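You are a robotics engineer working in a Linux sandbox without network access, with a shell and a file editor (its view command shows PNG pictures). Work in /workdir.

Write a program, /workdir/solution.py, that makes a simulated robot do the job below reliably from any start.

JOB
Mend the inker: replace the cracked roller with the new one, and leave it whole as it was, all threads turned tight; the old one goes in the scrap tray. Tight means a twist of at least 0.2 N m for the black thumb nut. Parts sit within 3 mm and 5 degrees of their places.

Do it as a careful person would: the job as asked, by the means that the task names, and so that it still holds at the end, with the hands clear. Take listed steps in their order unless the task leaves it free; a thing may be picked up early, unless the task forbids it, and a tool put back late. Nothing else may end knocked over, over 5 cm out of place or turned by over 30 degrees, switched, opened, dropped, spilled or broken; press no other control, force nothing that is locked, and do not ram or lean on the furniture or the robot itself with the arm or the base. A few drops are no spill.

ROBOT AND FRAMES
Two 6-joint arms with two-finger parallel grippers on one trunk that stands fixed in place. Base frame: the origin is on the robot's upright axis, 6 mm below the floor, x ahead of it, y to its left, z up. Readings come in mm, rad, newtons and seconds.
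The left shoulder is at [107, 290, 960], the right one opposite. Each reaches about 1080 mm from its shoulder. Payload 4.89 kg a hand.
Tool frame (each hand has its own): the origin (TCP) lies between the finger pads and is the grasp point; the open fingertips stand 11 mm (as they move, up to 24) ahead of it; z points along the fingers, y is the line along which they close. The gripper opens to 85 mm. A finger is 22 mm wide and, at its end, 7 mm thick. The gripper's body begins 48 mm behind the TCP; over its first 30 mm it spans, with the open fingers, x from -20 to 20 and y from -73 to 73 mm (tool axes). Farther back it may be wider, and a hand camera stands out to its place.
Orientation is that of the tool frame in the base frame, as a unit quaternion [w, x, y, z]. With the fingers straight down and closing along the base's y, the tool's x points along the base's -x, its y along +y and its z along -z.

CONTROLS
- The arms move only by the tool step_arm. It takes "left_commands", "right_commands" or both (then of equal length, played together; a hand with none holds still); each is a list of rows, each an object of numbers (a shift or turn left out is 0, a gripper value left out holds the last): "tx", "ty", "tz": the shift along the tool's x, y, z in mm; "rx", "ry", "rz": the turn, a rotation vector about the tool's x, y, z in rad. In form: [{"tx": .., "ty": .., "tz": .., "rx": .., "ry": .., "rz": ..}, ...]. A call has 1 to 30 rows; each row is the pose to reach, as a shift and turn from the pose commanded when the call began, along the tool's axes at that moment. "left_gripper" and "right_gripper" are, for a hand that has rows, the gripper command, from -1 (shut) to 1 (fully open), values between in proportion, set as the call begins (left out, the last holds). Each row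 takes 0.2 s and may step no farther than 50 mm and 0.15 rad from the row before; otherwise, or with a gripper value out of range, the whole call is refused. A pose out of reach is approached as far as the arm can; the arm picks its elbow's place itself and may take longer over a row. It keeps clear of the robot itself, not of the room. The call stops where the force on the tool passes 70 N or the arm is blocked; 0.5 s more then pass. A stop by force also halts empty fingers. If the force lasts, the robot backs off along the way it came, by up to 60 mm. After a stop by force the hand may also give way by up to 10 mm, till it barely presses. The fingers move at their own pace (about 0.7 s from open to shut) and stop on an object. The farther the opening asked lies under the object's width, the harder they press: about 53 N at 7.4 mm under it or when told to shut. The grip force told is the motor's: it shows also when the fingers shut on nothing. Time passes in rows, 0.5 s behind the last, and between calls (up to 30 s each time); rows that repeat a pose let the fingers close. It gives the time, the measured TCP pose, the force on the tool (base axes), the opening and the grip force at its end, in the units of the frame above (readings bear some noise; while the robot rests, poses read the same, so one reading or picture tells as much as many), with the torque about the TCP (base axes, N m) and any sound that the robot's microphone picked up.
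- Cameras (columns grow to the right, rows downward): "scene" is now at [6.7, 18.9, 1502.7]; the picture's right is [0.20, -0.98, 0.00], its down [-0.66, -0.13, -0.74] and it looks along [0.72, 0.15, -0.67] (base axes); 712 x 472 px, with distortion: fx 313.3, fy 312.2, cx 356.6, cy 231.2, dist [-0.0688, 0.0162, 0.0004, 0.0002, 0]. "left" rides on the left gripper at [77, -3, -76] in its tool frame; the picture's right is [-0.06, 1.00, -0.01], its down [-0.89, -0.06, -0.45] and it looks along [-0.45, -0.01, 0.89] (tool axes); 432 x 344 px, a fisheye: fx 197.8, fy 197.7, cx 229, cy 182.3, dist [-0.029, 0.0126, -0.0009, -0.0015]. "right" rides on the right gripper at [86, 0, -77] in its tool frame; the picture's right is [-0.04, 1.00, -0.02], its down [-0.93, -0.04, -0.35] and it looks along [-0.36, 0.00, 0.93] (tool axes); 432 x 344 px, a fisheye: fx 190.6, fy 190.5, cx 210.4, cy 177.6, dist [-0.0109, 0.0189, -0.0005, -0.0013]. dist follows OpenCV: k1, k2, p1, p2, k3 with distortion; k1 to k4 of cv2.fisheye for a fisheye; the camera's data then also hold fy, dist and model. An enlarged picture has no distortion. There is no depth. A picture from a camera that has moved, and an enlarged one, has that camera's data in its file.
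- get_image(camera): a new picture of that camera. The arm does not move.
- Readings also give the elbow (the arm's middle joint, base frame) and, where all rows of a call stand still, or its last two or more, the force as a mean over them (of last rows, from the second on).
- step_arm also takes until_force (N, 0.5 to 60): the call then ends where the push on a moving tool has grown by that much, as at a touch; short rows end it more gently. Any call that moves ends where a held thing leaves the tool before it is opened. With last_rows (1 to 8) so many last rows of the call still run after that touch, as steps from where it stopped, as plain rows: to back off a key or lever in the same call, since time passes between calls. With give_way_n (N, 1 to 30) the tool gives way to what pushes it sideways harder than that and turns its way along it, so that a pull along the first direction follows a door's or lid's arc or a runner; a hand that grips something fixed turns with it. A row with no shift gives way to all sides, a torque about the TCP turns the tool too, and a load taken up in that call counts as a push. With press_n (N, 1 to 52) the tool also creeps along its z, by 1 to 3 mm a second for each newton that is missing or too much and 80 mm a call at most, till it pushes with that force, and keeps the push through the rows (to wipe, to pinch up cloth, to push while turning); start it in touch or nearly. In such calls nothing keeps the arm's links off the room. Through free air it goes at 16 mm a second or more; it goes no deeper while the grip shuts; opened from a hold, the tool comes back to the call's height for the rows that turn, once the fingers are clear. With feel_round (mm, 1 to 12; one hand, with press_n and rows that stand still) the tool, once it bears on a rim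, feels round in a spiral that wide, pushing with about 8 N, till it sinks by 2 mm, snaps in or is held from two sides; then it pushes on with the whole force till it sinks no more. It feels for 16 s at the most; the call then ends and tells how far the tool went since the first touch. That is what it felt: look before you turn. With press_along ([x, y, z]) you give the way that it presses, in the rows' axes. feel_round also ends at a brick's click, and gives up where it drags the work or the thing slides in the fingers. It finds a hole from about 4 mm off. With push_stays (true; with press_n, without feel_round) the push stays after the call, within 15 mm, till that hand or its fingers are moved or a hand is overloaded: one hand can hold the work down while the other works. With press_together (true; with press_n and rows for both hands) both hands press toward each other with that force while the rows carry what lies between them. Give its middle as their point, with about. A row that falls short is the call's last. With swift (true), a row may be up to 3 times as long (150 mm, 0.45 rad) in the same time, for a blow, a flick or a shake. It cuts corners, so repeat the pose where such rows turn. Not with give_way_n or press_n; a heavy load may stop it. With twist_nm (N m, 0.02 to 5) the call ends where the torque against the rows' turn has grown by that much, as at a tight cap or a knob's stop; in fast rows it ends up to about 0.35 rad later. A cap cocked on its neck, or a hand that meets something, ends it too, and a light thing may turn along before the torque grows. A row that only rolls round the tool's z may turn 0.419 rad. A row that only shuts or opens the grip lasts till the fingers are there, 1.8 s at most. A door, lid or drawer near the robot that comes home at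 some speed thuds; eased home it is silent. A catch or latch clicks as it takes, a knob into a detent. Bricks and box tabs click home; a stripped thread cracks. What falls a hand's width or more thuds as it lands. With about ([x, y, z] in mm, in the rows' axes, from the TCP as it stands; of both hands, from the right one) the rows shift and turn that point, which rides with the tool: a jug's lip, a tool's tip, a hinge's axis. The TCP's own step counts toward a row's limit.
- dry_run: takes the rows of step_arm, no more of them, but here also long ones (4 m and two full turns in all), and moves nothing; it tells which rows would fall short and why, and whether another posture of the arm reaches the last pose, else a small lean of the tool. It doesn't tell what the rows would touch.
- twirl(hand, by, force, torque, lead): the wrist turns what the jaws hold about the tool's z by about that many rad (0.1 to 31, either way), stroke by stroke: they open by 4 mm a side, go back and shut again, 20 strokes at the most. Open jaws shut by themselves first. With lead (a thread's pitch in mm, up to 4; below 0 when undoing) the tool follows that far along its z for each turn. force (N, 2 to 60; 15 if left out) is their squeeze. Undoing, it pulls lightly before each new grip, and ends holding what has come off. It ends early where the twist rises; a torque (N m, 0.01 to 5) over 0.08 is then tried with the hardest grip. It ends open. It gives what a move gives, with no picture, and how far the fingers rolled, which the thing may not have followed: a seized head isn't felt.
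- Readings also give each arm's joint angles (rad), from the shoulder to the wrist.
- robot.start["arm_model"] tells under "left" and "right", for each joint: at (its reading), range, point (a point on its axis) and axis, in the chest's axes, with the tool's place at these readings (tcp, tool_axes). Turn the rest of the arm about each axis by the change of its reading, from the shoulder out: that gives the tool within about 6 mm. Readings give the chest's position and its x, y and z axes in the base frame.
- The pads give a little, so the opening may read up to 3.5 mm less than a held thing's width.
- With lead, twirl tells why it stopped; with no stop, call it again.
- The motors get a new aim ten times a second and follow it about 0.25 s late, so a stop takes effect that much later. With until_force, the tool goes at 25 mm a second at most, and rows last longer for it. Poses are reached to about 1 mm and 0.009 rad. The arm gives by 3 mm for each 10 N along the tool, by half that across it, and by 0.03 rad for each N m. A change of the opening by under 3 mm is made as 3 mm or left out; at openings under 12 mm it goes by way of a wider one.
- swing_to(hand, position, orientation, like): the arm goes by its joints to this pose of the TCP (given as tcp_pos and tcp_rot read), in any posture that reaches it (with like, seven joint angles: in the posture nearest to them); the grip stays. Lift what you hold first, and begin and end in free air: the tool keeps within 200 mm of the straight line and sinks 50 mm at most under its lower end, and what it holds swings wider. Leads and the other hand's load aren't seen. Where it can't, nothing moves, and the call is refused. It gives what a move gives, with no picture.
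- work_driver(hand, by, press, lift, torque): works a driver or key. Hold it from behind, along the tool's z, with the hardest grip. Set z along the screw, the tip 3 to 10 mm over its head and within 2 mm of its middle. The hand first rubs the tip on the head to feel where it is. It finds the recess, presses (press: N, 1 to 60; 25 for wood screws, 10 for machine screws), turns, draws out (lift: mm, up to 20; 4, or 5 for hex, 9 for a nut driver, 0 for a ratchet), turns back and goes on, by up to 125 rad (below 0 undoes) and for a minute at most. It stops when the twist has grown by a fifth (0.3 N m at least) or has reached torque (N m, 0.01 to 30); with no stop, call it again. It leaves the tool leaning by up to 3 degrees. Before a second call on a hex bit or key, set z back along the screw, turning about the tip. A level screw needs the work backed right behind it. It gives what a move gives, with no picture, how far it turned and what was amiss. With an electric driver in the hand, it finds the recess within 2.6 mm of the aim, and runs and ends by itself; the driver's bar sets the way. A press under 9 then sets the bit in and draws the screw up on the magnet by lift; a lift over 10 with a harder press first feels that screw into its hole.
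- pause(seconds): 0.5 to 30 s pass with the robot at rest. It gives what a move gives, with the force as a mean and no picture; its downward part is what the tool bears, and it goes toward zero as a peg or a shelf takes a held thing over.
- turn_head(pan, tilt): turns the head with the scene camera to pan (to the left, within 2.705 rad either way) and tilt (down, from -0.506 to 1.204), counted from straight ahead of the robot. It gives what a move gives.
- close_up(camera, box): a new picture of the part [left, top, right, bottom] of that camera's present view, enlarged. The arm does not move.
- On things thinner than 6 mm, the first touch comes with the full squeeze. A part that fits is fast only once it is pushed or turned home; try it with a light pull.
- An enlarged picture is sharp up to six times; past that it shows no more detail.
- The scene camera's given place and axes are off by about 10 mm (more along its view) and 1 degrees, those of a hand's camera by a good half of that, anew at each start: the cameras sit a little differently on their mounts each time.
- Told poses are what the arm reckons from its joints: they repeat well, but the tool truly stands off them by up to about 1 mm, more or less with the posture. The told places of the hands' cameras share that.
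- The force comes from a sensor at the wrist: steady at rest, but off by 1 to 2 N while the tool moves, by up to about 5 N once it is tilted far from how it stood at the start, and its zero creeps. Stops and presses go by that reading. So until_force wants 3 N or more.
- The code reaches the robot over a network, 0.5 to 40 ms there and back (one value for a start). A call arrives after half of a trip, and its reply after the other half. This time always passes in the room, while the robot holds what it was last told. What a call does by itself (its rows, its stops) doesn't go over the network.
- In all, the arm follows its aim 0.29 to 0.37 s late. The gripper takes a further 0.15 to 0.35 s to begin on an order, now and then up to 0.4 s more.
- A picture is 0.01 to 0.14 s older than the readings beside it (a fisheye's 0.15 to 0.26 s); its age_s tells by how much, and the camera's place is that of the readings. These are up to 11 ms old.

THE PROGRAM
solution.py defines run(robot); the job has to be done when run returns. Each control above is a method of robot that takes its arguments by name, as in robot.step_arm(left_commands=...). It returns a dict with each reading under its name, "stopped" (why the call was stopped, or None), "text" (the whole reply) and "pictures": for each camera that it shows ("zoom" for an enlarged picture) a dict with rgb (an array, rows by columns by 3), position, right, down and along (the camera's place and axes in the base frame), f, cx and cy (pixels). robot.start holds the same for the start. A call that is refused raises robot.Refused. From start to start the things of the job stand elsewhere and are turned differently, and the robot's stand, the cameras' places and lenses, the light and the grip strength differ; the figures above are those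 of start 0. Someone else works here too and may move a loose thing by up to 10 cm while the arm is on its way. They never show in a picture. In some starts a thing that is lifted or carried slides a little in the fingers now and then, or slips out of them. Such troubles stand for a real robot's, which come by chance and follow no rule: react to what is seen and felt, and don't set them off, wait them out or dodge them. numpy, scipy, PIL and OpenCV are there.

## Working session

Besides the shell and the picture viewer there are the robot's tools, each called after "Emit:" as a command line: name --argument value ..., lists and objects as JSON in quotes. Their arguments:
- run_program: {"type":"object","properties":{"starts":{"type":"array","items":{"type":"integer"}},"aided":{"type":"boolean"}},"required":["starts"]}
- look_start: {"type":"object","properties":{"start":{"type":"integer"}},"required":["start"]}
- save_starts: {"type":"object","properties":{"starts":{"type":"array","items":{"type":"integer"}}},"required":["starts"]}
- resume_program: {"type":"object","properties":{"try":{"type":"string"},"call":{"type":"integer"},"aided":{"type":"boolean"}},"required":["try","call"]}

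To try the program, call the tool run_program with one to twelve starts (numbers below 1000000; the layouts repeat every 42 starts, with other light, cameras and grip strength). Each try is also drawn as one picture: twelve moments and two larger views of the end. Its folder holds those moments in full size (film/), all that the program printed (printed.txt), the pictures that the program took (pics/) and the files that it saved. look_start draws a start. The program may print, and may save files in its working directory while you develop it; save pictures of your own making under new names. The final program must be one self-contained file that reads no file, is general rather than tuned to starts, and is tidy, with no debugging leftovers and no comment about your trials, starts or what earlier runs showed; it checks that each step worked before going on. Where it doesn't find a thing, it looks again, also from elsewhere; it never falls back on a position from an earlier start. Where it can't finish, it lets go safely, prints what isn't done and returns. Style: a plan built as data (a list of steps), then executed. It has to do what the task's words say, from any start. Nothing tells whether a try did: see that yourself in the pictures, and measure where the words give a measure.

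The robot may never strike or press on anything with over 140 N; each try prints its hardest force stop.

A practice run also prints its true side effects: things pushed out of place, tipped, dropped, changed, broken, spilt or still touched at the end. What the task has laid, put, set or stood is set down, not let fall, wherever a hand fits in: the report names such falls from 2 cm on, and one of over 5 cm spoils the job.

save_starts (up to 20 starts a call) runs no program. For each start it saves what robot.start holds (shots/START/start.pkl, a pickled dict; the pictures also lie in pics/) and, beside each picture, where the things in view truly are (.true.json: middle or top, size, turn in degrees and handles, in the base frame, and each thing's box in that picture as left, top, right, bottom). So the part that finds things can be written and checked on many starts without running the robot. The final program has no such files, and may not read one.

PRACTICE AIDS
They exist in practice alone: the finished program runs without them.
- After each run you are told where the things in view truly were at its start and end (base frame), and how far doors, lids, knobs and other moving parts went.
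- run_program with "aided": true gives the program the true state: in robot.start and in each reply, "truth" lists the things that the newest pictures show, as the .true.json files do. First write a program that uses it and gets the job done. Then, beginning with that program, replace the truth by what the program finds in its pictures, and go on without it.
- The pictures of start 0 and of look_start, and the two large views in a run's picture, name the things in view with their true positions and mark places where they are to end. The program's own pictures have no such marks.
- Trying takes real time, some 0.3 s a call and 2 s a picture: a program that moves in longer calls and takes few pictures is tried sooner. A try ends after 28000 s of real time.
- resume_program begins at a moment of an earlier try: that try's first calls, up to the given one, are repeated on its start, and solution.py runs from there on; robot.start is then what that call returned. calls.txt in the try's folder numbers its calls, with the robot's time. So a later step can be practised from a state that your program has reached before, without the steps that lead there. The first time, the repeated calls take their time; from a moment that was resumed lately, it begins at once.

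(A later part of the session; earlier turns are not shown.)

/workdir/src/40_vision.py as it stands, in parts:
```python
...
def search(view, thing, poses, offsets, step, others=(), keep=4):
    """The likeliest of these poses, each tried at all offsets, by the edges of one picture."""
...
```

View /tmp/a.png

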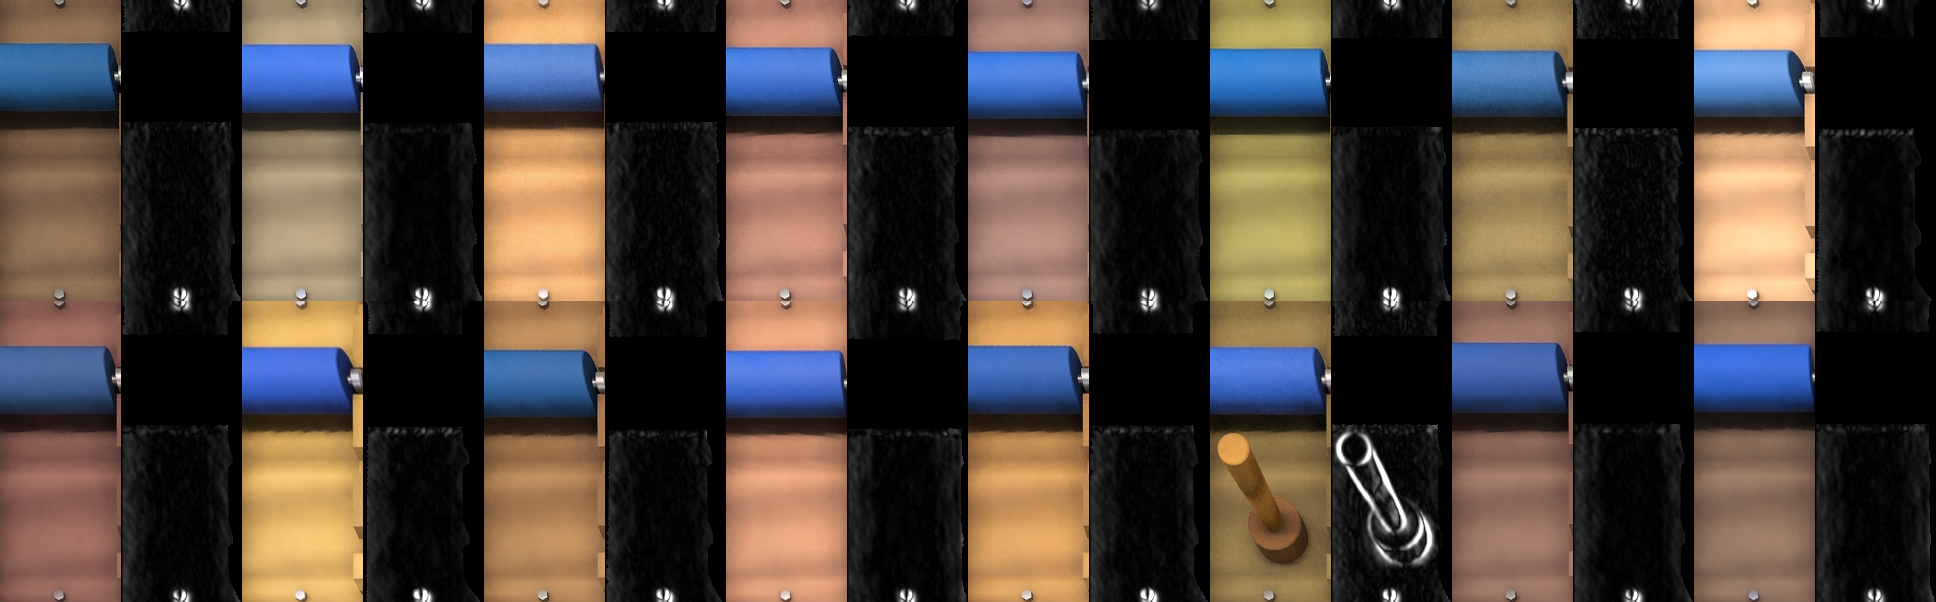

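```bash
cd /workdir && python3 - <<'E'
import glob,re
n=0
for r in sorted(glob.glob('runs/019*')+glob.glob('runs/020*')+glob.glob('runs/022*')):
    step=''; L=open(r+'/log.txt').read().split('\n')
    for i,l in enumerate(L):
        if l.startswith('STEP'): step=l[:28]
        if l.startswith('  route'):
            n+=1
            c=[float(x) for x in re.search(r'\[(.*?)\]',l).group(1).split()]
            if min(c)>12 and 'start7' not in r:
                prev=[m for m in L[max(0,i-12):i] if not m.startswith(('    #','  view','  route'))][-1:]
                print(r[5:],step,[round(x) for x in c],'|',' '.join(L[i+1].split())[:60],'|',' '.join(''.join(prev).split())[:22])
print(n)
E
```

```text
019_start17 STEP 3 cream roller aside ca [1182, 1182, 1527, 23] | #190 387.0 r 6 {'gripper': 1.0} [ 608.7 -258.7 901.5] err [- | MISHAP 186 the right a
019_start17 STEP 3 cream roller aside ca [2806, 2807, 2818, 7363, 4990] | #193 394.2 r 20 {'gripper': 1.0} [ 575.6 -286.6 907.1] err [ | examine [ 599.5 -307.9
020_start20 STEP 2 bridge aside calls 15 [64, 64, 145, 3072, 19] | #171 363.7 r 30 {'gripper': 1.0} [ 675.7 -52.8 1037.5] err [ | examine [681.43 -21.85
020_start20 STEP 2 bridge aside calls 15 [1850, 1850, 101, 3074, 3034, 2228] | #176 385.8 l 24 {} [703.5 34.6 893.2] err [2.4 0.33 1.33] 0. | weigh 3.14 0.65 237 1.
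020_start20 STEP 2 bridge aside calls 15 [3002, 3002, 135, 3127, 60, 34] | #180 403.3 l 30 {'gripper': 1.0} [ 690.2 51.8 1088.9] err [1 | examine [693.42 83.67 
020_start20 STEP 3 cream roller aside ca [1477, 1477, 34, 17] | #295 761.7 r 19 {} [ 634.4 -199.1 912.7] err [-0.64 -0.04 0. | MISHAP 289 TEST DROP o
020_start20 STEP 6 new roller inker call [5962, 5962, 4354, 2987, 2982] | #348 875.1 r 8 {} [ 785.1 -201.5 916.5] err [ 0.08 -0.09 0.2 | MISHAP 344 the right a
020_start20 STEP 6 new roller inker call [5962, 5962, 4354, 11292, 5964, 5330] | #352 884.4 r 22 {'gripper': 1.0} [ 751.2 -229.6 921.8] err [ | examine [ 775.71 -250.
020_start24 STEP 4 copper roller aside c [1250, 1250, 1250, 137] | #191 378.6 r 8 {} [ 734.7 -279.1 907.1] err [-0.56 0.24 -0.0 | MISHAP 187 TEST DROP o
020_start28 STEP 1 right nut aside calls [66, 66, 66, 4287, 3079, 697, 227] | #204 447.2 r 26 {'gripper': 1.0} [840.9 -41. 979.6] err [0.0 | patches right [(array(
020_start28 STEP 1 right nut aside calls [60, 60, 60, 1590, 3079, 696, 227] | #207 451.9 r 14 {'gripper': 1.0} [ 830. -121.2 971.2] err [  | patches right [] truth
020_start28 STEP 1 right nut aside calls [66, 66, 66, 4287, 3079, 697, 227] | #245 547.1 r 26 {'gripper': 1.0} [841. -40.4 979.5] err [ 0. | patches right [] truth
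020_start28 STEP 1 right nut aside calls [60, 60, 60, 1590, 3079, 696, 227] | #248 551.8 r 14 {'gripper': 1.0} [ 829.5 -121.6 971.5] err [ | patches right [] truth
020_start28 STEP 1 right nut aside calls [66, 66, 66, 4287, 3079, 697, 227] | #286 654.8 r 26 {'gripper': 1.0} [840.9 -40.8 979.4] err [ 0 | patches right [(array(
020_start28 STEP 1 right nut aside calls [60, 60, 60, 1590, 3079, 696, 227] | #289 659.5 r 14 {'gripper': 1.0} [ 829.9 -121. 971.9] err [0 | patches right [] truth
020_start28 STEP 1 right nut aside calls [66, 66, 66, 4287, 3079, 697, 227] | #330 767.4 r 26 {'gripper': 1.0} [841.4 -40.7 979.6] err [0. | patches right [(array(
020_start28 STEP 1 right nut aside calls [60, 60, 60, 1590, 3079, 696, 227] | #333 772.1 r 14 {'gripper': 1.0} [ 829.5 -121.4 971.3] err [ | patches right [] truth
020_start28 STEP 1 right nut aside calls [66, 66, 66, 4287, 3079, 697, 227] | #384 901.6 r 26 {'gripper': 1.0} [841.6 -40.8 979.9] err [0. | patches right [(array(
020_start28 STEP 1 right nut aside calls [60, 60, 60, 1590, 3079, 696, 227] | #387 906.4 r 14 {'gripper': 1.0} [ 830.2 -120.7 971.7] err [ | patches right [] truth
020_start28 STEP 1 right nut aside calls [66, 66, 66, 4287, 3079, 697, 227] | #425 1008.0 r 26 {'gripper': 1.0} [841.2 -40.6 980.1] err [0 | patches right []
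020_start28 STEP 1 right nut aside calls [60, 60, 60, 1590, 3079, 696, 227] | #428 1012.7 r 14 {'gripper': 1.0} [ 830.2 -120.7 971.7] err  | patches right [] truth
020_start28 STEP 1 right nut aside calls [66, 66, 66, 4287, 3079, 697, 227] | #463 1106.6 r 26 {'gripper': 1.0} [841.4 -39.9 979.6] err [0 | patches right [(array(
020_start28 STEP 1 right nut aside calls [60, 60, 60, 1590, 3079, 696, 227] | #466 1111.3 r 14 {'gripper': 1.0} [ 830.5 -120.6 972.4] err  | patches right [] truth
022_start1 STEP 1 right nut aside calls [296, 296, 43, 95, 3050, 3067] | #149 304.5 r 22 {} [ 788. -190.6 874. ] err [-1.94 1.16 0.44 | patches scene [(array(
022_start1 STEP 2 bridge aside calls 21 [336, 337, 115, 16] | #227 469.8 r 26 {} [730. -26. 876.] err [ 0.41 -0.72 0.31] 0 | patches scene [(array(
022_start1 STEP 2 bridge aside calls 21 [2983, 2984, 167, 77, 40] | #231 487.8 r 30 {'gripper': 1.0} [697.4 -55.8 881.6] err [ 0 | examine [721.95 -74.69
022_start16 STEP 1 right nut aside calls [10000, 10000, 10001, 10001, 10001, 10001, 10002] | #162 337.6 r 14 {} [664.8 -13.9 776.8] err [-3.32 1.74 0.41] | pull 3.200000000000045
022_start16 STEP 8 cream roller inker ca [5364, 5364, 3674, 38, 37] | #301 622.7 r 19 {} [ 677.4 -237.8 894.7] err [0.85 1.19 1.19 | MISHAP 296 TEST DROP o
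022_start16 STEP 8 cream roller inker ca [417, 418, 4341, 3059] | #305 632.0 r 20 {'gripper': 1.0} [ 633. -239.7 899.8] err [0 | examine [ 639.52 -272.
022_start16 STEP 9 bridge inker calls 32 [68, 68, 75, 22] | #340 706.3 l 26 {} [712.1 34. 882.6] err [-0.07 0.53 0.07] 0 | patches scene [(array(
022_start16 STEP 9 bridge inker calls 32 [2981, 2982, 117, 23, 35] | #344 722.3 l 22 {'gripper': 1.0} [696.3 64.9 878.7] err [ 0. | examine [702.83 33.12 
022_start16 STEP 9 bridge inker calls 32 [189, 189, 108, 17, 35] | #347 737.3 l 25 {} [ 519.7 601.3 1229.4] err [-0.3 1.3 -0.6] | weigh 3.14 0.27 96 1.5
022_start16 STEP 9 bridge inker calls 32 [5982, 5982, 6030, 661, 19] | #384 875.3 l 25 {'gripper': 1.0} [620.6 76. 874.1] err [-0.4 | weigh 3.14 0.05 0 0.3 
022_start16 STEP 9 bridge inker calls 32 [67, 67, 130, 3051, 18] | #387 889.0 l 12 {'gripper': 1.0} [ 793.3 84.6 1026.2] err [  | examine [614.4 25.9 73
022_start29 STEP 2 bridge aside calls 21 [5403, 5403, 5405, 130, 6088, 3057] | #248 510.0 l 27 {'gripper': 1.0} [754.7 -5.9 892.6] err [ 0. | patches right [] truth
022_start29 STEP 2 bridge aside calls 21 [5964, 5965, 5965, 74, 6113, 3057] | #251 523.8 l 20 {'gripper': 1.0} [741.2 67.3 947.2] err [-0. | examine [745.4 -4.8 74
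022_start29 STEP 2 bridge aside calls 21 [5403, 5403, 5405, 130, 6088, 3057] | #276 600.7 l 27 {'gripper': 1.0} [754.4 -6.3 892.3] err [-0. | patches right []
022_start29 STEP 2 bridge aside calls 21 [5964, 5965, 5965, 74, 6113, 3057] | #279 614.6 l 20 {'gripper': 1.0} [741.4 67. 946.9] err [-0.3 | examine [745.4 -4.8 74
022_start29 STEP 2 bridge aside calls 21 [5403, 5403, 5405, 130, 6088, 3057] | #304 693.8 l 27 {'gripper': 1.0} [754.4 -6. 892.8] err [-0.2 | patches right []
022_start29 STEP 2 bridge aside calls 21 [5964, 5965, 5965, 74, 6113, 3057] | #307 707.6 l 20 {'gripper': 1.0} [741.4 66.9 947.3] err [-0. | examine [745.4 -4.8 74
022_start29 STEP 2 bridge aside calls 21 [5403, 5403, 5405, 130, 6088, 3057] | #332 786.1 l 27 {'gripper': 1.0} [754.4 -6.1 892.6] err [-0. | patches right [(array(
022_start29 STEP 2 bridge aside calls 21 [5964, 5965, 5965, 74, 6113, 3057] | #335 799.6 l 20 {'gripper': 1.0} [741.7 66.8 947. ] err [ 0. | examine [745.4 -4.8 74
022_start29 STEP 2 bridge aside calls 21 [5403, 5403, 5405, 130, 6088, 3057] | #360 878.3 l 27 {'gripper': 1.0} [754.3 -6.3 892.8] err [-0. | patches right [(array(
022_start29 STEP 2 bridge aside calls 21 [5964, 5965, 5965, 74, 6113, 3057] | #363 892.3 l 20 {'gripper': 1.0} [741.4 66.2 946.9] err [-0. | examine [745.4 -4.8 74
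022_start29 STEP 2 bridge aside calls 21 [5403, 5403, 5405, 130, 6088, 3057] | #388 971.1 l 27 {'gripper': 1.0} [755. -5.9 892.3] err [ 0.3 | patches right []
022_start29 STEP 2 bridge aside calls 21 [5964, 5965, 5965, 74, 6113, 3057] | #391 984.9 l 20 {'gripper': 1.0} [741.5 66.7 946.8] err [-0. | examine [745.4 -4.8 74
022_start29 STEP 2 bridge aside calls 21 [5403, 5403, 5405, 130, 6088, 3057] | #416 1062.7 l 27 {'gripper': 1.0} [754.1 -6.4 892.4] err [-0 | patches right []
022_start29 STEP 2 bridge aside calls 21 [5964, 5965, 5965, 74, 6113, 3057] | #419 1077.1 l 20 {'gripper': 1.0} [741.2 66.2 947.5] err [-0 | examine [745.4 -4.8 74
022_start34 STEP 2 bridge aside calls 14 [68, 68, 58, 25, 4047, 3044] | #167 350.2 r 28 {'gripper': 1.0} [666.2 -76. 879.1] err [-0. | examine [690.38 -97.7 
022_start35 STEP 5 cracked roller tray c [3003, 3003, 5963, 3013, 2983, 2983, 2983] | #223 469.1 l 25 {} [896.1 166. 896.7] err [ 0.56 -1.09 1.86] | patches scene [(array(
022_start35 STEP 5 cracked roller tray c [23, 24, 3770, 3016, 2983, 2983, 2983] | #227 479.2 l 26 {'gripper': 1.0} [917.8 301.8 896.2] err [ 0 | examine [887.39 117.75
022_start35 STEP 7 copper roller inker c [5962, 5962, 5963, 2991, 2982, 2982] | #305 631.2 r 11 {} [ 767.8 -312.2 906. ] err [ 0.07 -0. -0.0 | MISHAP 301 the right a
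022_start35 STEP 7 copper roller inker c [5962, 5962, 5963, 11925, 6062, 5963] | #309 640.4 r 20 {'gripper': 1.0} [ 735.1 -341.3 911.7] err [ | examine [ 759.58 -361.
022_start36 STEP 2 bridge aside calls 31 [3052, 3053, 3053, 3053, 3046, 3028, 3057] | #351 722.8 l 29 {'gripper': 1.0} [ 800.2 -14.4 1008.9] err [ | patches left [(array([
022_start36 STEP 2 bridge aside calls 31 [45, 45, 45, 84, 3068, 3028, 3057] | #354 727.5 l 14 {'gripper': 1.0} [747.8 55.4 942.3] err [-1. | patches left [(array([
022_start36 STEP 2 bridge aside calls 31 [102, 102, 102, 98, 286, 47, 2991] | #364 761.1 r 30 {'gripper': 1.0} [ 831.4 -115.1 1075.7] err  | patches right [(array(
022_start36 STEP 2 bridge aside calls 31 [6068, 6069, 6069, 6069, 6069, 47, 2991] | #368 773.6 r 14 {'gripper': 1.0} [ 827.8 -133.6 1037.7] err  | examine [797.3 -53.9 7
022_start36 STEP 2 bridge aside calls 31 [3052, 3053, 3053, 3053, 3046, 3028, 3057] | #387 854.4 l 29 {'gripper': 1.0} [ 799.8 -15. 1009.7] err [- | patches left [(array([
022_start36 STEP 2 bridge aside calls 31 [44, 45, 45, 84, 3067, 3028, 3057] | #390 859.2 l 14 {'gripper': 1.0} [748.1 56.5 942.8] err [-0. | patches left [(array([
022_start36 STEP 2 bridge aside calls 31 [102, 102, 102, 98, 286, 47, 2991] | #400 892.5 r 30 {'gripper': 1.0} [ 831.5 -114.9 1076.5] err  | patches right [(array(
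022_start36 STEP 2 bridge aside calls 31 [6068, 6069, 6069, 6069, 6069, 47, 2991] | #404 904.8 r 14 {'gripper': 1.0} [ 827.9 -133. 1037.6] err [ | examine [797.3 -53.9 7
022_start36 STEP 2 bridge aside calls 31 [3430, 42, 40, 40, 36, 21, 21] | #407 923.3 r 28 {'gripper': -1.0} [713.9 -89.4 811.6] err [  | drag 52.90106327441712
022_start36 STEP 4 copper roller aside c [3128, 3128, 246, 16, 148, 3004, 11925] | #574 1399.2 r 11 {'gripper': 1.0} [ 745.3 -201.6 887.5] err  | examine [ 724.14 -243.
022_start36 STEP 4 copper roller aside c [27, 27, 27, 28, 36, 230, 379] | #581 1418.5 l 28 {'gripper': 1.0} [ 802.5 -16.1 1010.9] err  | examine [ 717.59 -320.
022_start36 STEP 4 copper roller aside c [53, 53, 60, 60, 16, 3147, 385] | #584 1426.7 l 30 {'gripper': 1.0} [ 772.9 153.8 1026.4] err  | patches left [(array([
022_start36 STEP 4 copper roller aside c [3127, 3127, 3127, 3128, 3095, 124, 1081] | #606 1476.9 r 28 {'gripper': 1.0} [ 835.2 -125.4 1010.7] err | examine [831.83 286.59
022_start36 STEP 4 copper roller aside c [3127, 3127, 3127, 3128, 3095, 124, 1081] | #609 1484.5 r 28 {} [ 521. -601.1 1229.8] err [ 1. -1.1 -0.2 | patches right [(array(
022_start36 STEP 4 copper roller aside c [5968, 5968, 5967, 3007, 5964, 5964, 9219] | #617 1507.7 r 25 {'gripper': 1.0} [814. -87.7 886.6] err [-0 | weigh 0.0 0.21 13 0.5 
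022_start36 STEP 4 copper roller aside c [5970, 5970, 5970, 1679, 5964, 5224, 7458] | #620 1514.0 r 15 {'gripper': 1.0} [ 742.7 -177.1 950.7] err  | examine [ 769.8 -110.7
022_start36 STEP 4 copper roller aside c [508, 509, 509, 2982, 2988, 3149, 11926] | #623 1522.4 r 26 {'gripper': 1.0} [ 826.9 -133.3 1011.6] err | weigh 0.0 0.22 64 5.2 
022_start36 STEP 4 copper roller aside c [5963, 5963, 5963, 5964, 3223, 5963, 11926] | #626 1531.6 r 28 {'gripper': 1.0} [ 817.1 -113.1 1017.1] err | examine [829.18 -82.73
022_start36 STEP 4 copper roller aside c [4101, 4101, 4569, 5964, 3223, 5754, 11925] | #629 1537.7 r 14 {'gripper': 1.0} [ 698. -311.9 901.5] err [ | weigh 0.0 0.13 33 4.2 
022_start36 STEP 4 copper roller aside c [27, 27, 27, 28, 36, 230, 379] | #661 1614.7 l 28 {'gripper': 1.0} [ 802.6 -16.4 1011.1] err  | examine [ 708.16 -206.
022_start36 STEP 4 copper roller aside c [53, 53, 66, 66, 16, 3147, 385] | #664 1622.9 l 30 {'gripper': 1.0} [ 773.8 158.9 1026.3] err  | patches left [(array([
022_start36 STEP 4 copper roller aside c [3127, 3127, 3127, 3128, 3095, 124, 1081] | #683 1666.9 r 28 {'gripper': 1.0} [ 835.2 -125.5 1010.4] err | examine [807.36 159.97
022_start36 STEP 4 copper roller aside c [3127, 3127, 3127, 3128, 3095, 124, 1081] | #686 1674.5 r 28 {} [ 520.7 -601.4 1229.4] err [ 0.7 -1.4 -0 | patches right [(array(
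022_start36 STEP 4 copper roller aside c [5971, 5971, 5971, 32, 5964, 5964, 9219] | #697 1702.7 r 18 {'gripper': 1.0} [813.5 -87.7 887. ] err [- | examine [ 622.67 -354.
022_start36 STEP 4 copper roller aside c [5970, 5970, 5970, 1679, 5964, 5224, 7458] | #700 1709.1 r 15 {'gripper': 1.0} [ 742.3 -177.6 950.5] err  | examine [ 769.8 -110.7
022_start36 STEP 4 copper roller aside c [508, 509, 509, 2982, 2988, 3149, 11926] | #703 1717.6 r 26 {'gripper': 1.0} [ 826. -133. 1011.5] err [ | weigh 0.0 0.24 64 6.3 
022_start36 STEP 4 copper roller aside c [5963, 5963, 5963, 5964, 3223, 5963, 11926] | #706 1726.8 r 28 {'gripper': 1.0} [ 816.9 -112.8 1017. ] err | examine [829.18 -82.73
022_start36 STEP 4 copper roller aside c [4101, 4101, 4569, 5964, 3223, 5754, 11925] | #709 1733.1 r 14 {'gripper': 1.0} [ 698.2 -312.8 901.6] err  | weigh 0.0 0.13 36 9.2 
022_start36 STEP 4 copper roller aside c [27, 27, 27, 28, 36, 230, 379] | #741 1808.8 l 28 {'gripper': 1.0} [ 802.4 -16.9 1011.1] err  | examine [ 711.15 -210.
022_start36 STEP 4 copper roller aside c [53, 53, 69, 67, 16, 3147, 385] | #744 1817.0 l 30 {'gripper': 1.0} [ 774. 161. 1026.7] err [1 | patches left [(array([
022_start36 STEP 4 copper roller aside c [3127, 3127, 3127, 3128, 3095, 124, 1081] | #763 1865.2 r 28 {'gripper': 1.0} [ 834.4 -125.9 1010.5] err | examine [845.12 290.65
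022_start36 STEP 4 copper roller aside c [3127, 3127, 3127, 3128, 3095, 124, 1081] | #766 1872.8 r 28 {} [ 520.4 -600.9 1229.6] err [ 0.4 -0.9 -0 | patches right [(array(
022_start36 STEP 4 copper roller aside c [5968, 5968, 5967, 3007, 5964, 5964, 9219] | #774 1897.0 r 25 {'gripper': 1.0} [813.5 -87.7 886.9] err [- | weigh 0.0 0.16 3 1.3 [
022_start36 STEP 4 copper roller aside c [5970, 5970, 5970, 1679, 5964, 5224, 7458] | #777 1903.4 r 15 {'gripper': 1.0} [ 742.3 -178. 949.8] err [ | examine [ 769.8 -110.7
022_start36 STEP 4 copper roller aside c [508, 509, 509, 2982, 2988, 3149, 11926] | #780 1911.8 r 26 {'gripper': 1.0} [ 826.1 -133.2 1011.1] err | weigh 0.0 0.29 68 5.1 
022_start36 STEP 4 copper roller aside c [5963, 5963, 5963, 5964, 3223, 5963, 11926] | #783 1921.0 r 28 {'gripper': 1.0} [ 816.7 -112.9 1016.6] err | examine [829.18 -82.73
022_start36 STEP 4 copper roller aside c [4101, 4101, 4569, 5964, 3223, 5754, 11925] | #786 1927.2 r 14 {'gripper': 1.0} [ 697.5 -312.5 901. ] err  | weigh 0.0 0.11 29 9.7 
022_start36 STEP 4 copper roller aside c [27, 27, 27, 28, 36, 230, 379] | #815 1994.3 l 28 {'gripper': 1.0} [ 802.5 -16.8 1010.4] err  | examine [ 711.15 -210.
022_start36 STEP 4 copper roller aside c [53, 53, 69, 67, 16, 3147, 385] | #818 2002.4 l 30 {'gripper': 1.0} [ 773.8 160.7 1026.3] err  | patches left [(array([
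022_start36 STEP 4 copper roller aside c [3127, 3127, 3127, 3128, 3095, 124, 1081] | #837 2045.9 r 28 {'gripper': 1.0} [ 834.7 -125.6 1010.5] err | examine [831.83 286.59
022_start36 STEP 4 copper roller aside c [3127, 3127, 3127, 3128, 3095, 124, 1081] | #840 2053.5 r 28 {} [ 520. -601.3 1228.8] err [-0. -1.3 -1.2 | patches right [(array(
022_start36 STEP 4 copper roller aside c [5968, 5968, 5967, 3007, 5964, 5964, 9219] | #851 2084.6 r 25 {'gripper': 1.0} [813.3 -87.9 886.5] err [- | weigh 0.0 0.16 8 1.0 [
022_start36 STEP 4 copper roller aside c [5970, 5970, 5970, 1679, 5964, 5224, 7458] | #854 2090.9 r 15 {'gripper': 1.0} [ 741.9 -177.8 950.5] err  | examine [ 769.8 -110.7
022_start36 STEP 4 copper roller aside c [508, 509, 509, 2982, 2988, 3149, 11926] | #857 2099.4 r 26 {'gripper': 1.0} [ 826.7 -133.1 1010.9] err | weigh 0.0 0.26 65 6.3 
022_start36 STEP 4 copper roller aside c [5963, 5963, 5963, 5964, 3223, 5963, 11926] | #860 2108.5 r 28 {'gripper': 1.0} [ 816.3 -113.6 1016.5] err | examine [829.18 -82.73
022_start36 STEP 4 copper roller aside c [4101, 4101, 4569, 5964, 3223, 5754, 11925] | #863 2114.8 r 14 {'gripper': 1.0} [ 697.4 -312.4 900.8] err  | weigh 0.0 0.09 24 4.0 
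022_start36 STEP 4 copper roller aside c [27, 27, 27, 28, 36, 230, 379] | #898 2197.8 l 28 {'gripper': 1.0} [ 802.2 -17. 1010.6] err [ | examine [ 708.16 -211.
022_start36 STEP 4 copper roller aside c [53, 53, 66, 66, 16, 3147, 385] | #901 2206.0 l 30 {'gripper': 1.0} [ 773.5 158.1 1026.1] err  | patches left [(array([
022_start36 STEP 4 copper roller aside c [3127, 3127, 3127, 3128, 3095, 124, 1081] | #920 2249.7 r 28 {'gripper': 1.0} [ 834.6 -126.1 1010.5] err | examine [834.81 288.49
022_start36 STEP 4 copper roller aside c [3127, 3127, 3127, 3128, 3095, 124, 1081] | #923 2257.4 r 28 {} [ 519.4 -601.2 1228.5] err [-0.6 -1.2 -1 | patches right [(array(
022_start36 STEP 4 copper roller aside c [5971, 5971, 5971, 32, 5964, 5964, 9219] | #934 2286.4 r 18 {'gripper': 1.0} [813.9 -88.1 886.3] err [- | examine [ 625.65 -351.
022_start36 STEP 4 copper roller aside c [5970, 5970, 5970, 1679, 5964, 5224, 7458] | #937 2292.7 r 15 {'gripper': 1.0} [ 741.9 -177.6 949.9] err  | examine [ 769.8 -110.7
022_start36 STEP 4 copper roller aside c [508, 509, 509, 2982, 2988, 3149, 11926] | #940 2301.2 r 26 {'gripper': 1.0} [ 826.6 -133.4 1010.7] err | weigh 0.0 0.19 56 4.4 
022_start36 STEP 4 copper roller aside c [5963, 5963, 5963, 5964, 3223, 5963, 11926] | #943 2310.5 r 28 {'gripper': 1.0} [ 816.1 -113.9 1016.8] err | examine [829.18 -82.73
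022_start36 STEP 4 copper roller aside c [4101, 4101, 4569, 5964, 3223, 5754, 11925] | #946 2316.5 r 14 {'gripper': 1.0} [ 697. -312.6 900.5] err [ | weigh 0.0 0.11 27 1.6 
022_start36 STEP 4 copper roller aside c [5962, 5963, 3284, 16, 199, 3178, 11925] | #974 2378.3 r 11 {'gripper': 1.0} [ 777.5 -251.1 886. ] err  | examine [ 696.79 -188.
022_start36 STEP 4 copper roller aside c [27, 27, 27, 28, 36, 230, 379] | #981 2397.5 l 28 {'gripper': 1.0} [ 802.6 -16.7 1010.7] err  | examine [ 717.59 -319.
022_start36 STEP 4 copper roller aside c [53, 53, 69, 67, 16, 3147, 385] | #984 2405.7 l 30 {'gripper': 1.0} [ 773.4 160.6 1026.4] err  | patches left [(array([
022_start36 STEP 4 copper roller aside c [3127, 3127, 3127, 3128, 3095, 124, 1081] | #1000 2444.8 r 28 {'gripper': 1.0} [ 834.6 -126.3 1010.1] er | examine [831.83 288.49
022_start36 STEP 4 copper roller aside c [3127, 3127, 3127, 3128, 3095, 124, 1081] | #1003 2452.4 r 28 {} [ 519.1 -601.7 1228.4] err [-0.9 -1.7 - | patches right [(array(
022_start36 STEP 4 copper roller aside c [5968, 5968, 5967, 3007, 5964, 5964, 9219] | #1011 2475.5 r 25 {'gripper': 1.0} [812.9 -88.6 886.8] err [ | weigh 0.0 0.22 18 0.9 
022_start36 STEP 4 copper roller aside c [5970, 5970, 5970, 1679, 5964, 5224, 7458] | #1014 2481.8 r 15 {'gripper': 1.0} [ 741.9 -178.5 949.8] err | examine [ 769.8 -110.7
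022_start36 STEP 4 copper roller aside c [508, 509, 509, 2982, 2988, 3149, 11926] | #1017 2490.1 r 26 {'gripper': 1.0} [ 825.8 -134.1 1010.7] er | weigh 0.0 0.26 59 6.7 
022_start36 STEP 4 copper roller aside c [5963, 5963, 5963, 5964, 3223, 5963, 11926] | #1020 2499.2 r 28 {'gripper': 1.0} [ 816. -113.8 1016.9] err | examine [829.18 -82.73
022_start36 STEP 4 copper roller aside c [4101, 4101, 4569, 5964, 3223, 5754, 11925] | #1023 2505.3 r 14 {'gripper': 1.0} [ 697.3 -312.9 900.9] err | weigh 0.0 0.14 26 5.6 
022_start36 STEP 4 copper roller aside c [27, 27, 27, 28, 36, 230, 379] | #1055 2579.6 l 28 {'gripper': 1.0} [ 801.7 -17.2 1010.2] err | examine [ 708.16 -206.
022_start36 STEP 4 copper roller aside c [54, 54, 73, 68, 16, 3147, 385] | #1058 2587.7 l 30 {'gripper': 1.0} [ 774.8 162.6 1026.1] err | patches left [(array([
022_start36 STEP 4 copper roller aside c [3127, 3127, 3127, 3128, 3095, 124, 1081] | #1080 2637.3 r 28 {'gripper': 1.0} [ 834.6 -126.1 1010.2] er | examine [837.26 290.38
022_start36 STEP 4 copper roller aside c [3127, 3127, 3127, 3128, 3095, 124, 1081] | #1083 2645.0 r 28 {} [ 519. -602.2 1228. ] err [-1. -2.2 -2. | patches right [(array(
022_start36 STEP 4 copper roller aside c [5968, 5968, 5967, 3007, 5964, 5964, 9219] | #1094 2675.3 r 25 {'gripper': 1.0} [813.5 -89. 886.4] err [- | examine [721.9 110.4 7
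022_start36 STEP 4 copper roller aside c [5970, 5970, 5970, 1679, 5964, 5224, 7458] | #1097 2681.6 r 15 {'gripper': 1.0} [ 741.4 -178.4 949.9] err | examine [ 769.8 -110.7
022_start36 STEP 4 copper roller aside c [508, 509, 509, 2982, 2988, 3149, 11926] | #1100 2690.0 r 26 {'gripper': 1.0} [ 826.1 -133.9 1011.3] er | weigh 0.0 0.26 63 5.5 
022_start36 STEP 4 copper roller aside c [5963, 5963, 5963, 5964, 3223, 5963, 11926] | #1103 2699.2 r 28 {'gripper': 1.0} [ 816. -113.8 1016.4] err | examine [829.18 -82.73
022_start36 STEP 4 copper roller aside c [4101, 4101, 4569, 5964, 3223, 5754, 11925] | #1106 2705.3 r 14 {'gripper': 1.0} [ 696.8 -313.3 900.4] err | weigh 0.0 0.12 38 8.9 
022_start38 STEP 0 left nut aside calls  [3070, 40, 31, 13] | #119 242.8 l 28 {} [722.7 150.7 788.3] err [0.1 0.19 0.2 ] 0 | confirm left nut 0.59 
022_start38 STEP 5 cracked roller tray c [1718, 1719, 19, 48, 21] | #341 736.3 l 23 {} [778.1 72.5 896.8] err [ 1.68 -0.02 0.46] | patches scene [(array(
022_start9 STEP 9 bridge inker calls 34 [5979, 5979, 5984, 6050, 53] | #406 891.4 r 24 {'gripper': 1.0} [748. 40.6 889.3] err [-2.7 | examine [ 750.33 -269.
022_start9 STEP 9 bridge inker calls 34 [87, 88, 873, 6089, 61] | #410 909.1 r 29 {} [ 521. -601.1 1227.9] err [ 1. -1.1 -2.1] | examine [741.7 39.9 73
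022_start9 STEP 9 bridge inker calls 34 [5979, 5979, 5984, 6050, 53] | #468 1126.9 r 24 {'gripper': 1.0} [750.7 38. 885.4] err [-0. | examine [ 749.16 -274.
022_start9 STEP 9 bridge inker calls 34 [5979, 5979, 5984, 6088, 53] | #471 1141.9 r 22 {'gripper': 1.0} [713.1 -25.7 939.6] err [- | examine [741.7 39.9 73
022_start9 STEP 9 bridge inker calls 34 [5979, 5979, 5984, 6050, 53] | #519 1320.9 r 24 {'gripper': 1.0} [750.5 37.5 885.1] err [-0 | examine [ 751. -272.35
022_start9 STEP 9 bridge inker calls 34 [5979, 5979, 5984, 6088, 53] | #522 1335.8 r 22 {'gripper': 1.0} [712.8 -25.9 939.9] err [- | examine [741.7 39.9 73
022_start9 STEP 9 bridge inker calls 34 [5979, 5979, 5984, 6050, 53] | #579 1550.3 r 24 {'gripper': 1.0} [750.3 37.9 885.3] err [-0 | examine [ 749.74 -272.
022_start9 STEP 9 bridge inker calls 34 [5979, 5979, 5984, 6088, 53] | #582 1565.4 r 22 {'gripper': 1.0} [713.4 -25.3 939.8] err [  | examine [741.7 39.9 73
022_start9 STEP 9 bridge inker calls 34 [5979, 5979, 5984, 6050, 53] | #635 1773.0 r 24 {'gripper': 1.0} [750.5 38.1 885.6] err [-0 | examine [ 748.57 -277.
022_start9 STEP 9 bridge inker calls 34 [5979, 5979, 5984, 6088, 53] | #638 1787.7 r 22 {'gripper': 1.0} [713.1 -25.4 940.3] err [- | examine [741.7 39.9 73
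022_start9 STEP 9 bridge inker calls 34 [85, 85, 1012, 6084, 53] | #695 2013.6 r 29 {'gripper': 1.0} [750.2 38.1 885.6] err [-0 | examine [826.8 313.42 
022_start9 STEP 9 bridge inker calls 34 [5979, 5979, 5984, 6088, 53] | #698 2028.6 r 22 {'gripper': 1.0} [713.2 -25.3 940.3] err [- | examine [741.7 39.9 73
022_start9 STEP 9 bridge inker calls 34 [5979, 5979, 5984, 6050, 53] | #748 2212.6 r 20 {'gripper': 1.0} [750.8 37.9 885.4] err [ 0 | weigh 3.14 0.29 66 5.0
022_start9 STEP 9 bridge inker calls 34 [5979, 5979, 5984, 6088, 53] | #751 2227.4 r 22 {'gripper': 1.0} [712.8 -25.3 939.8] err [- | examine [741.7 39.9 73
2575
```

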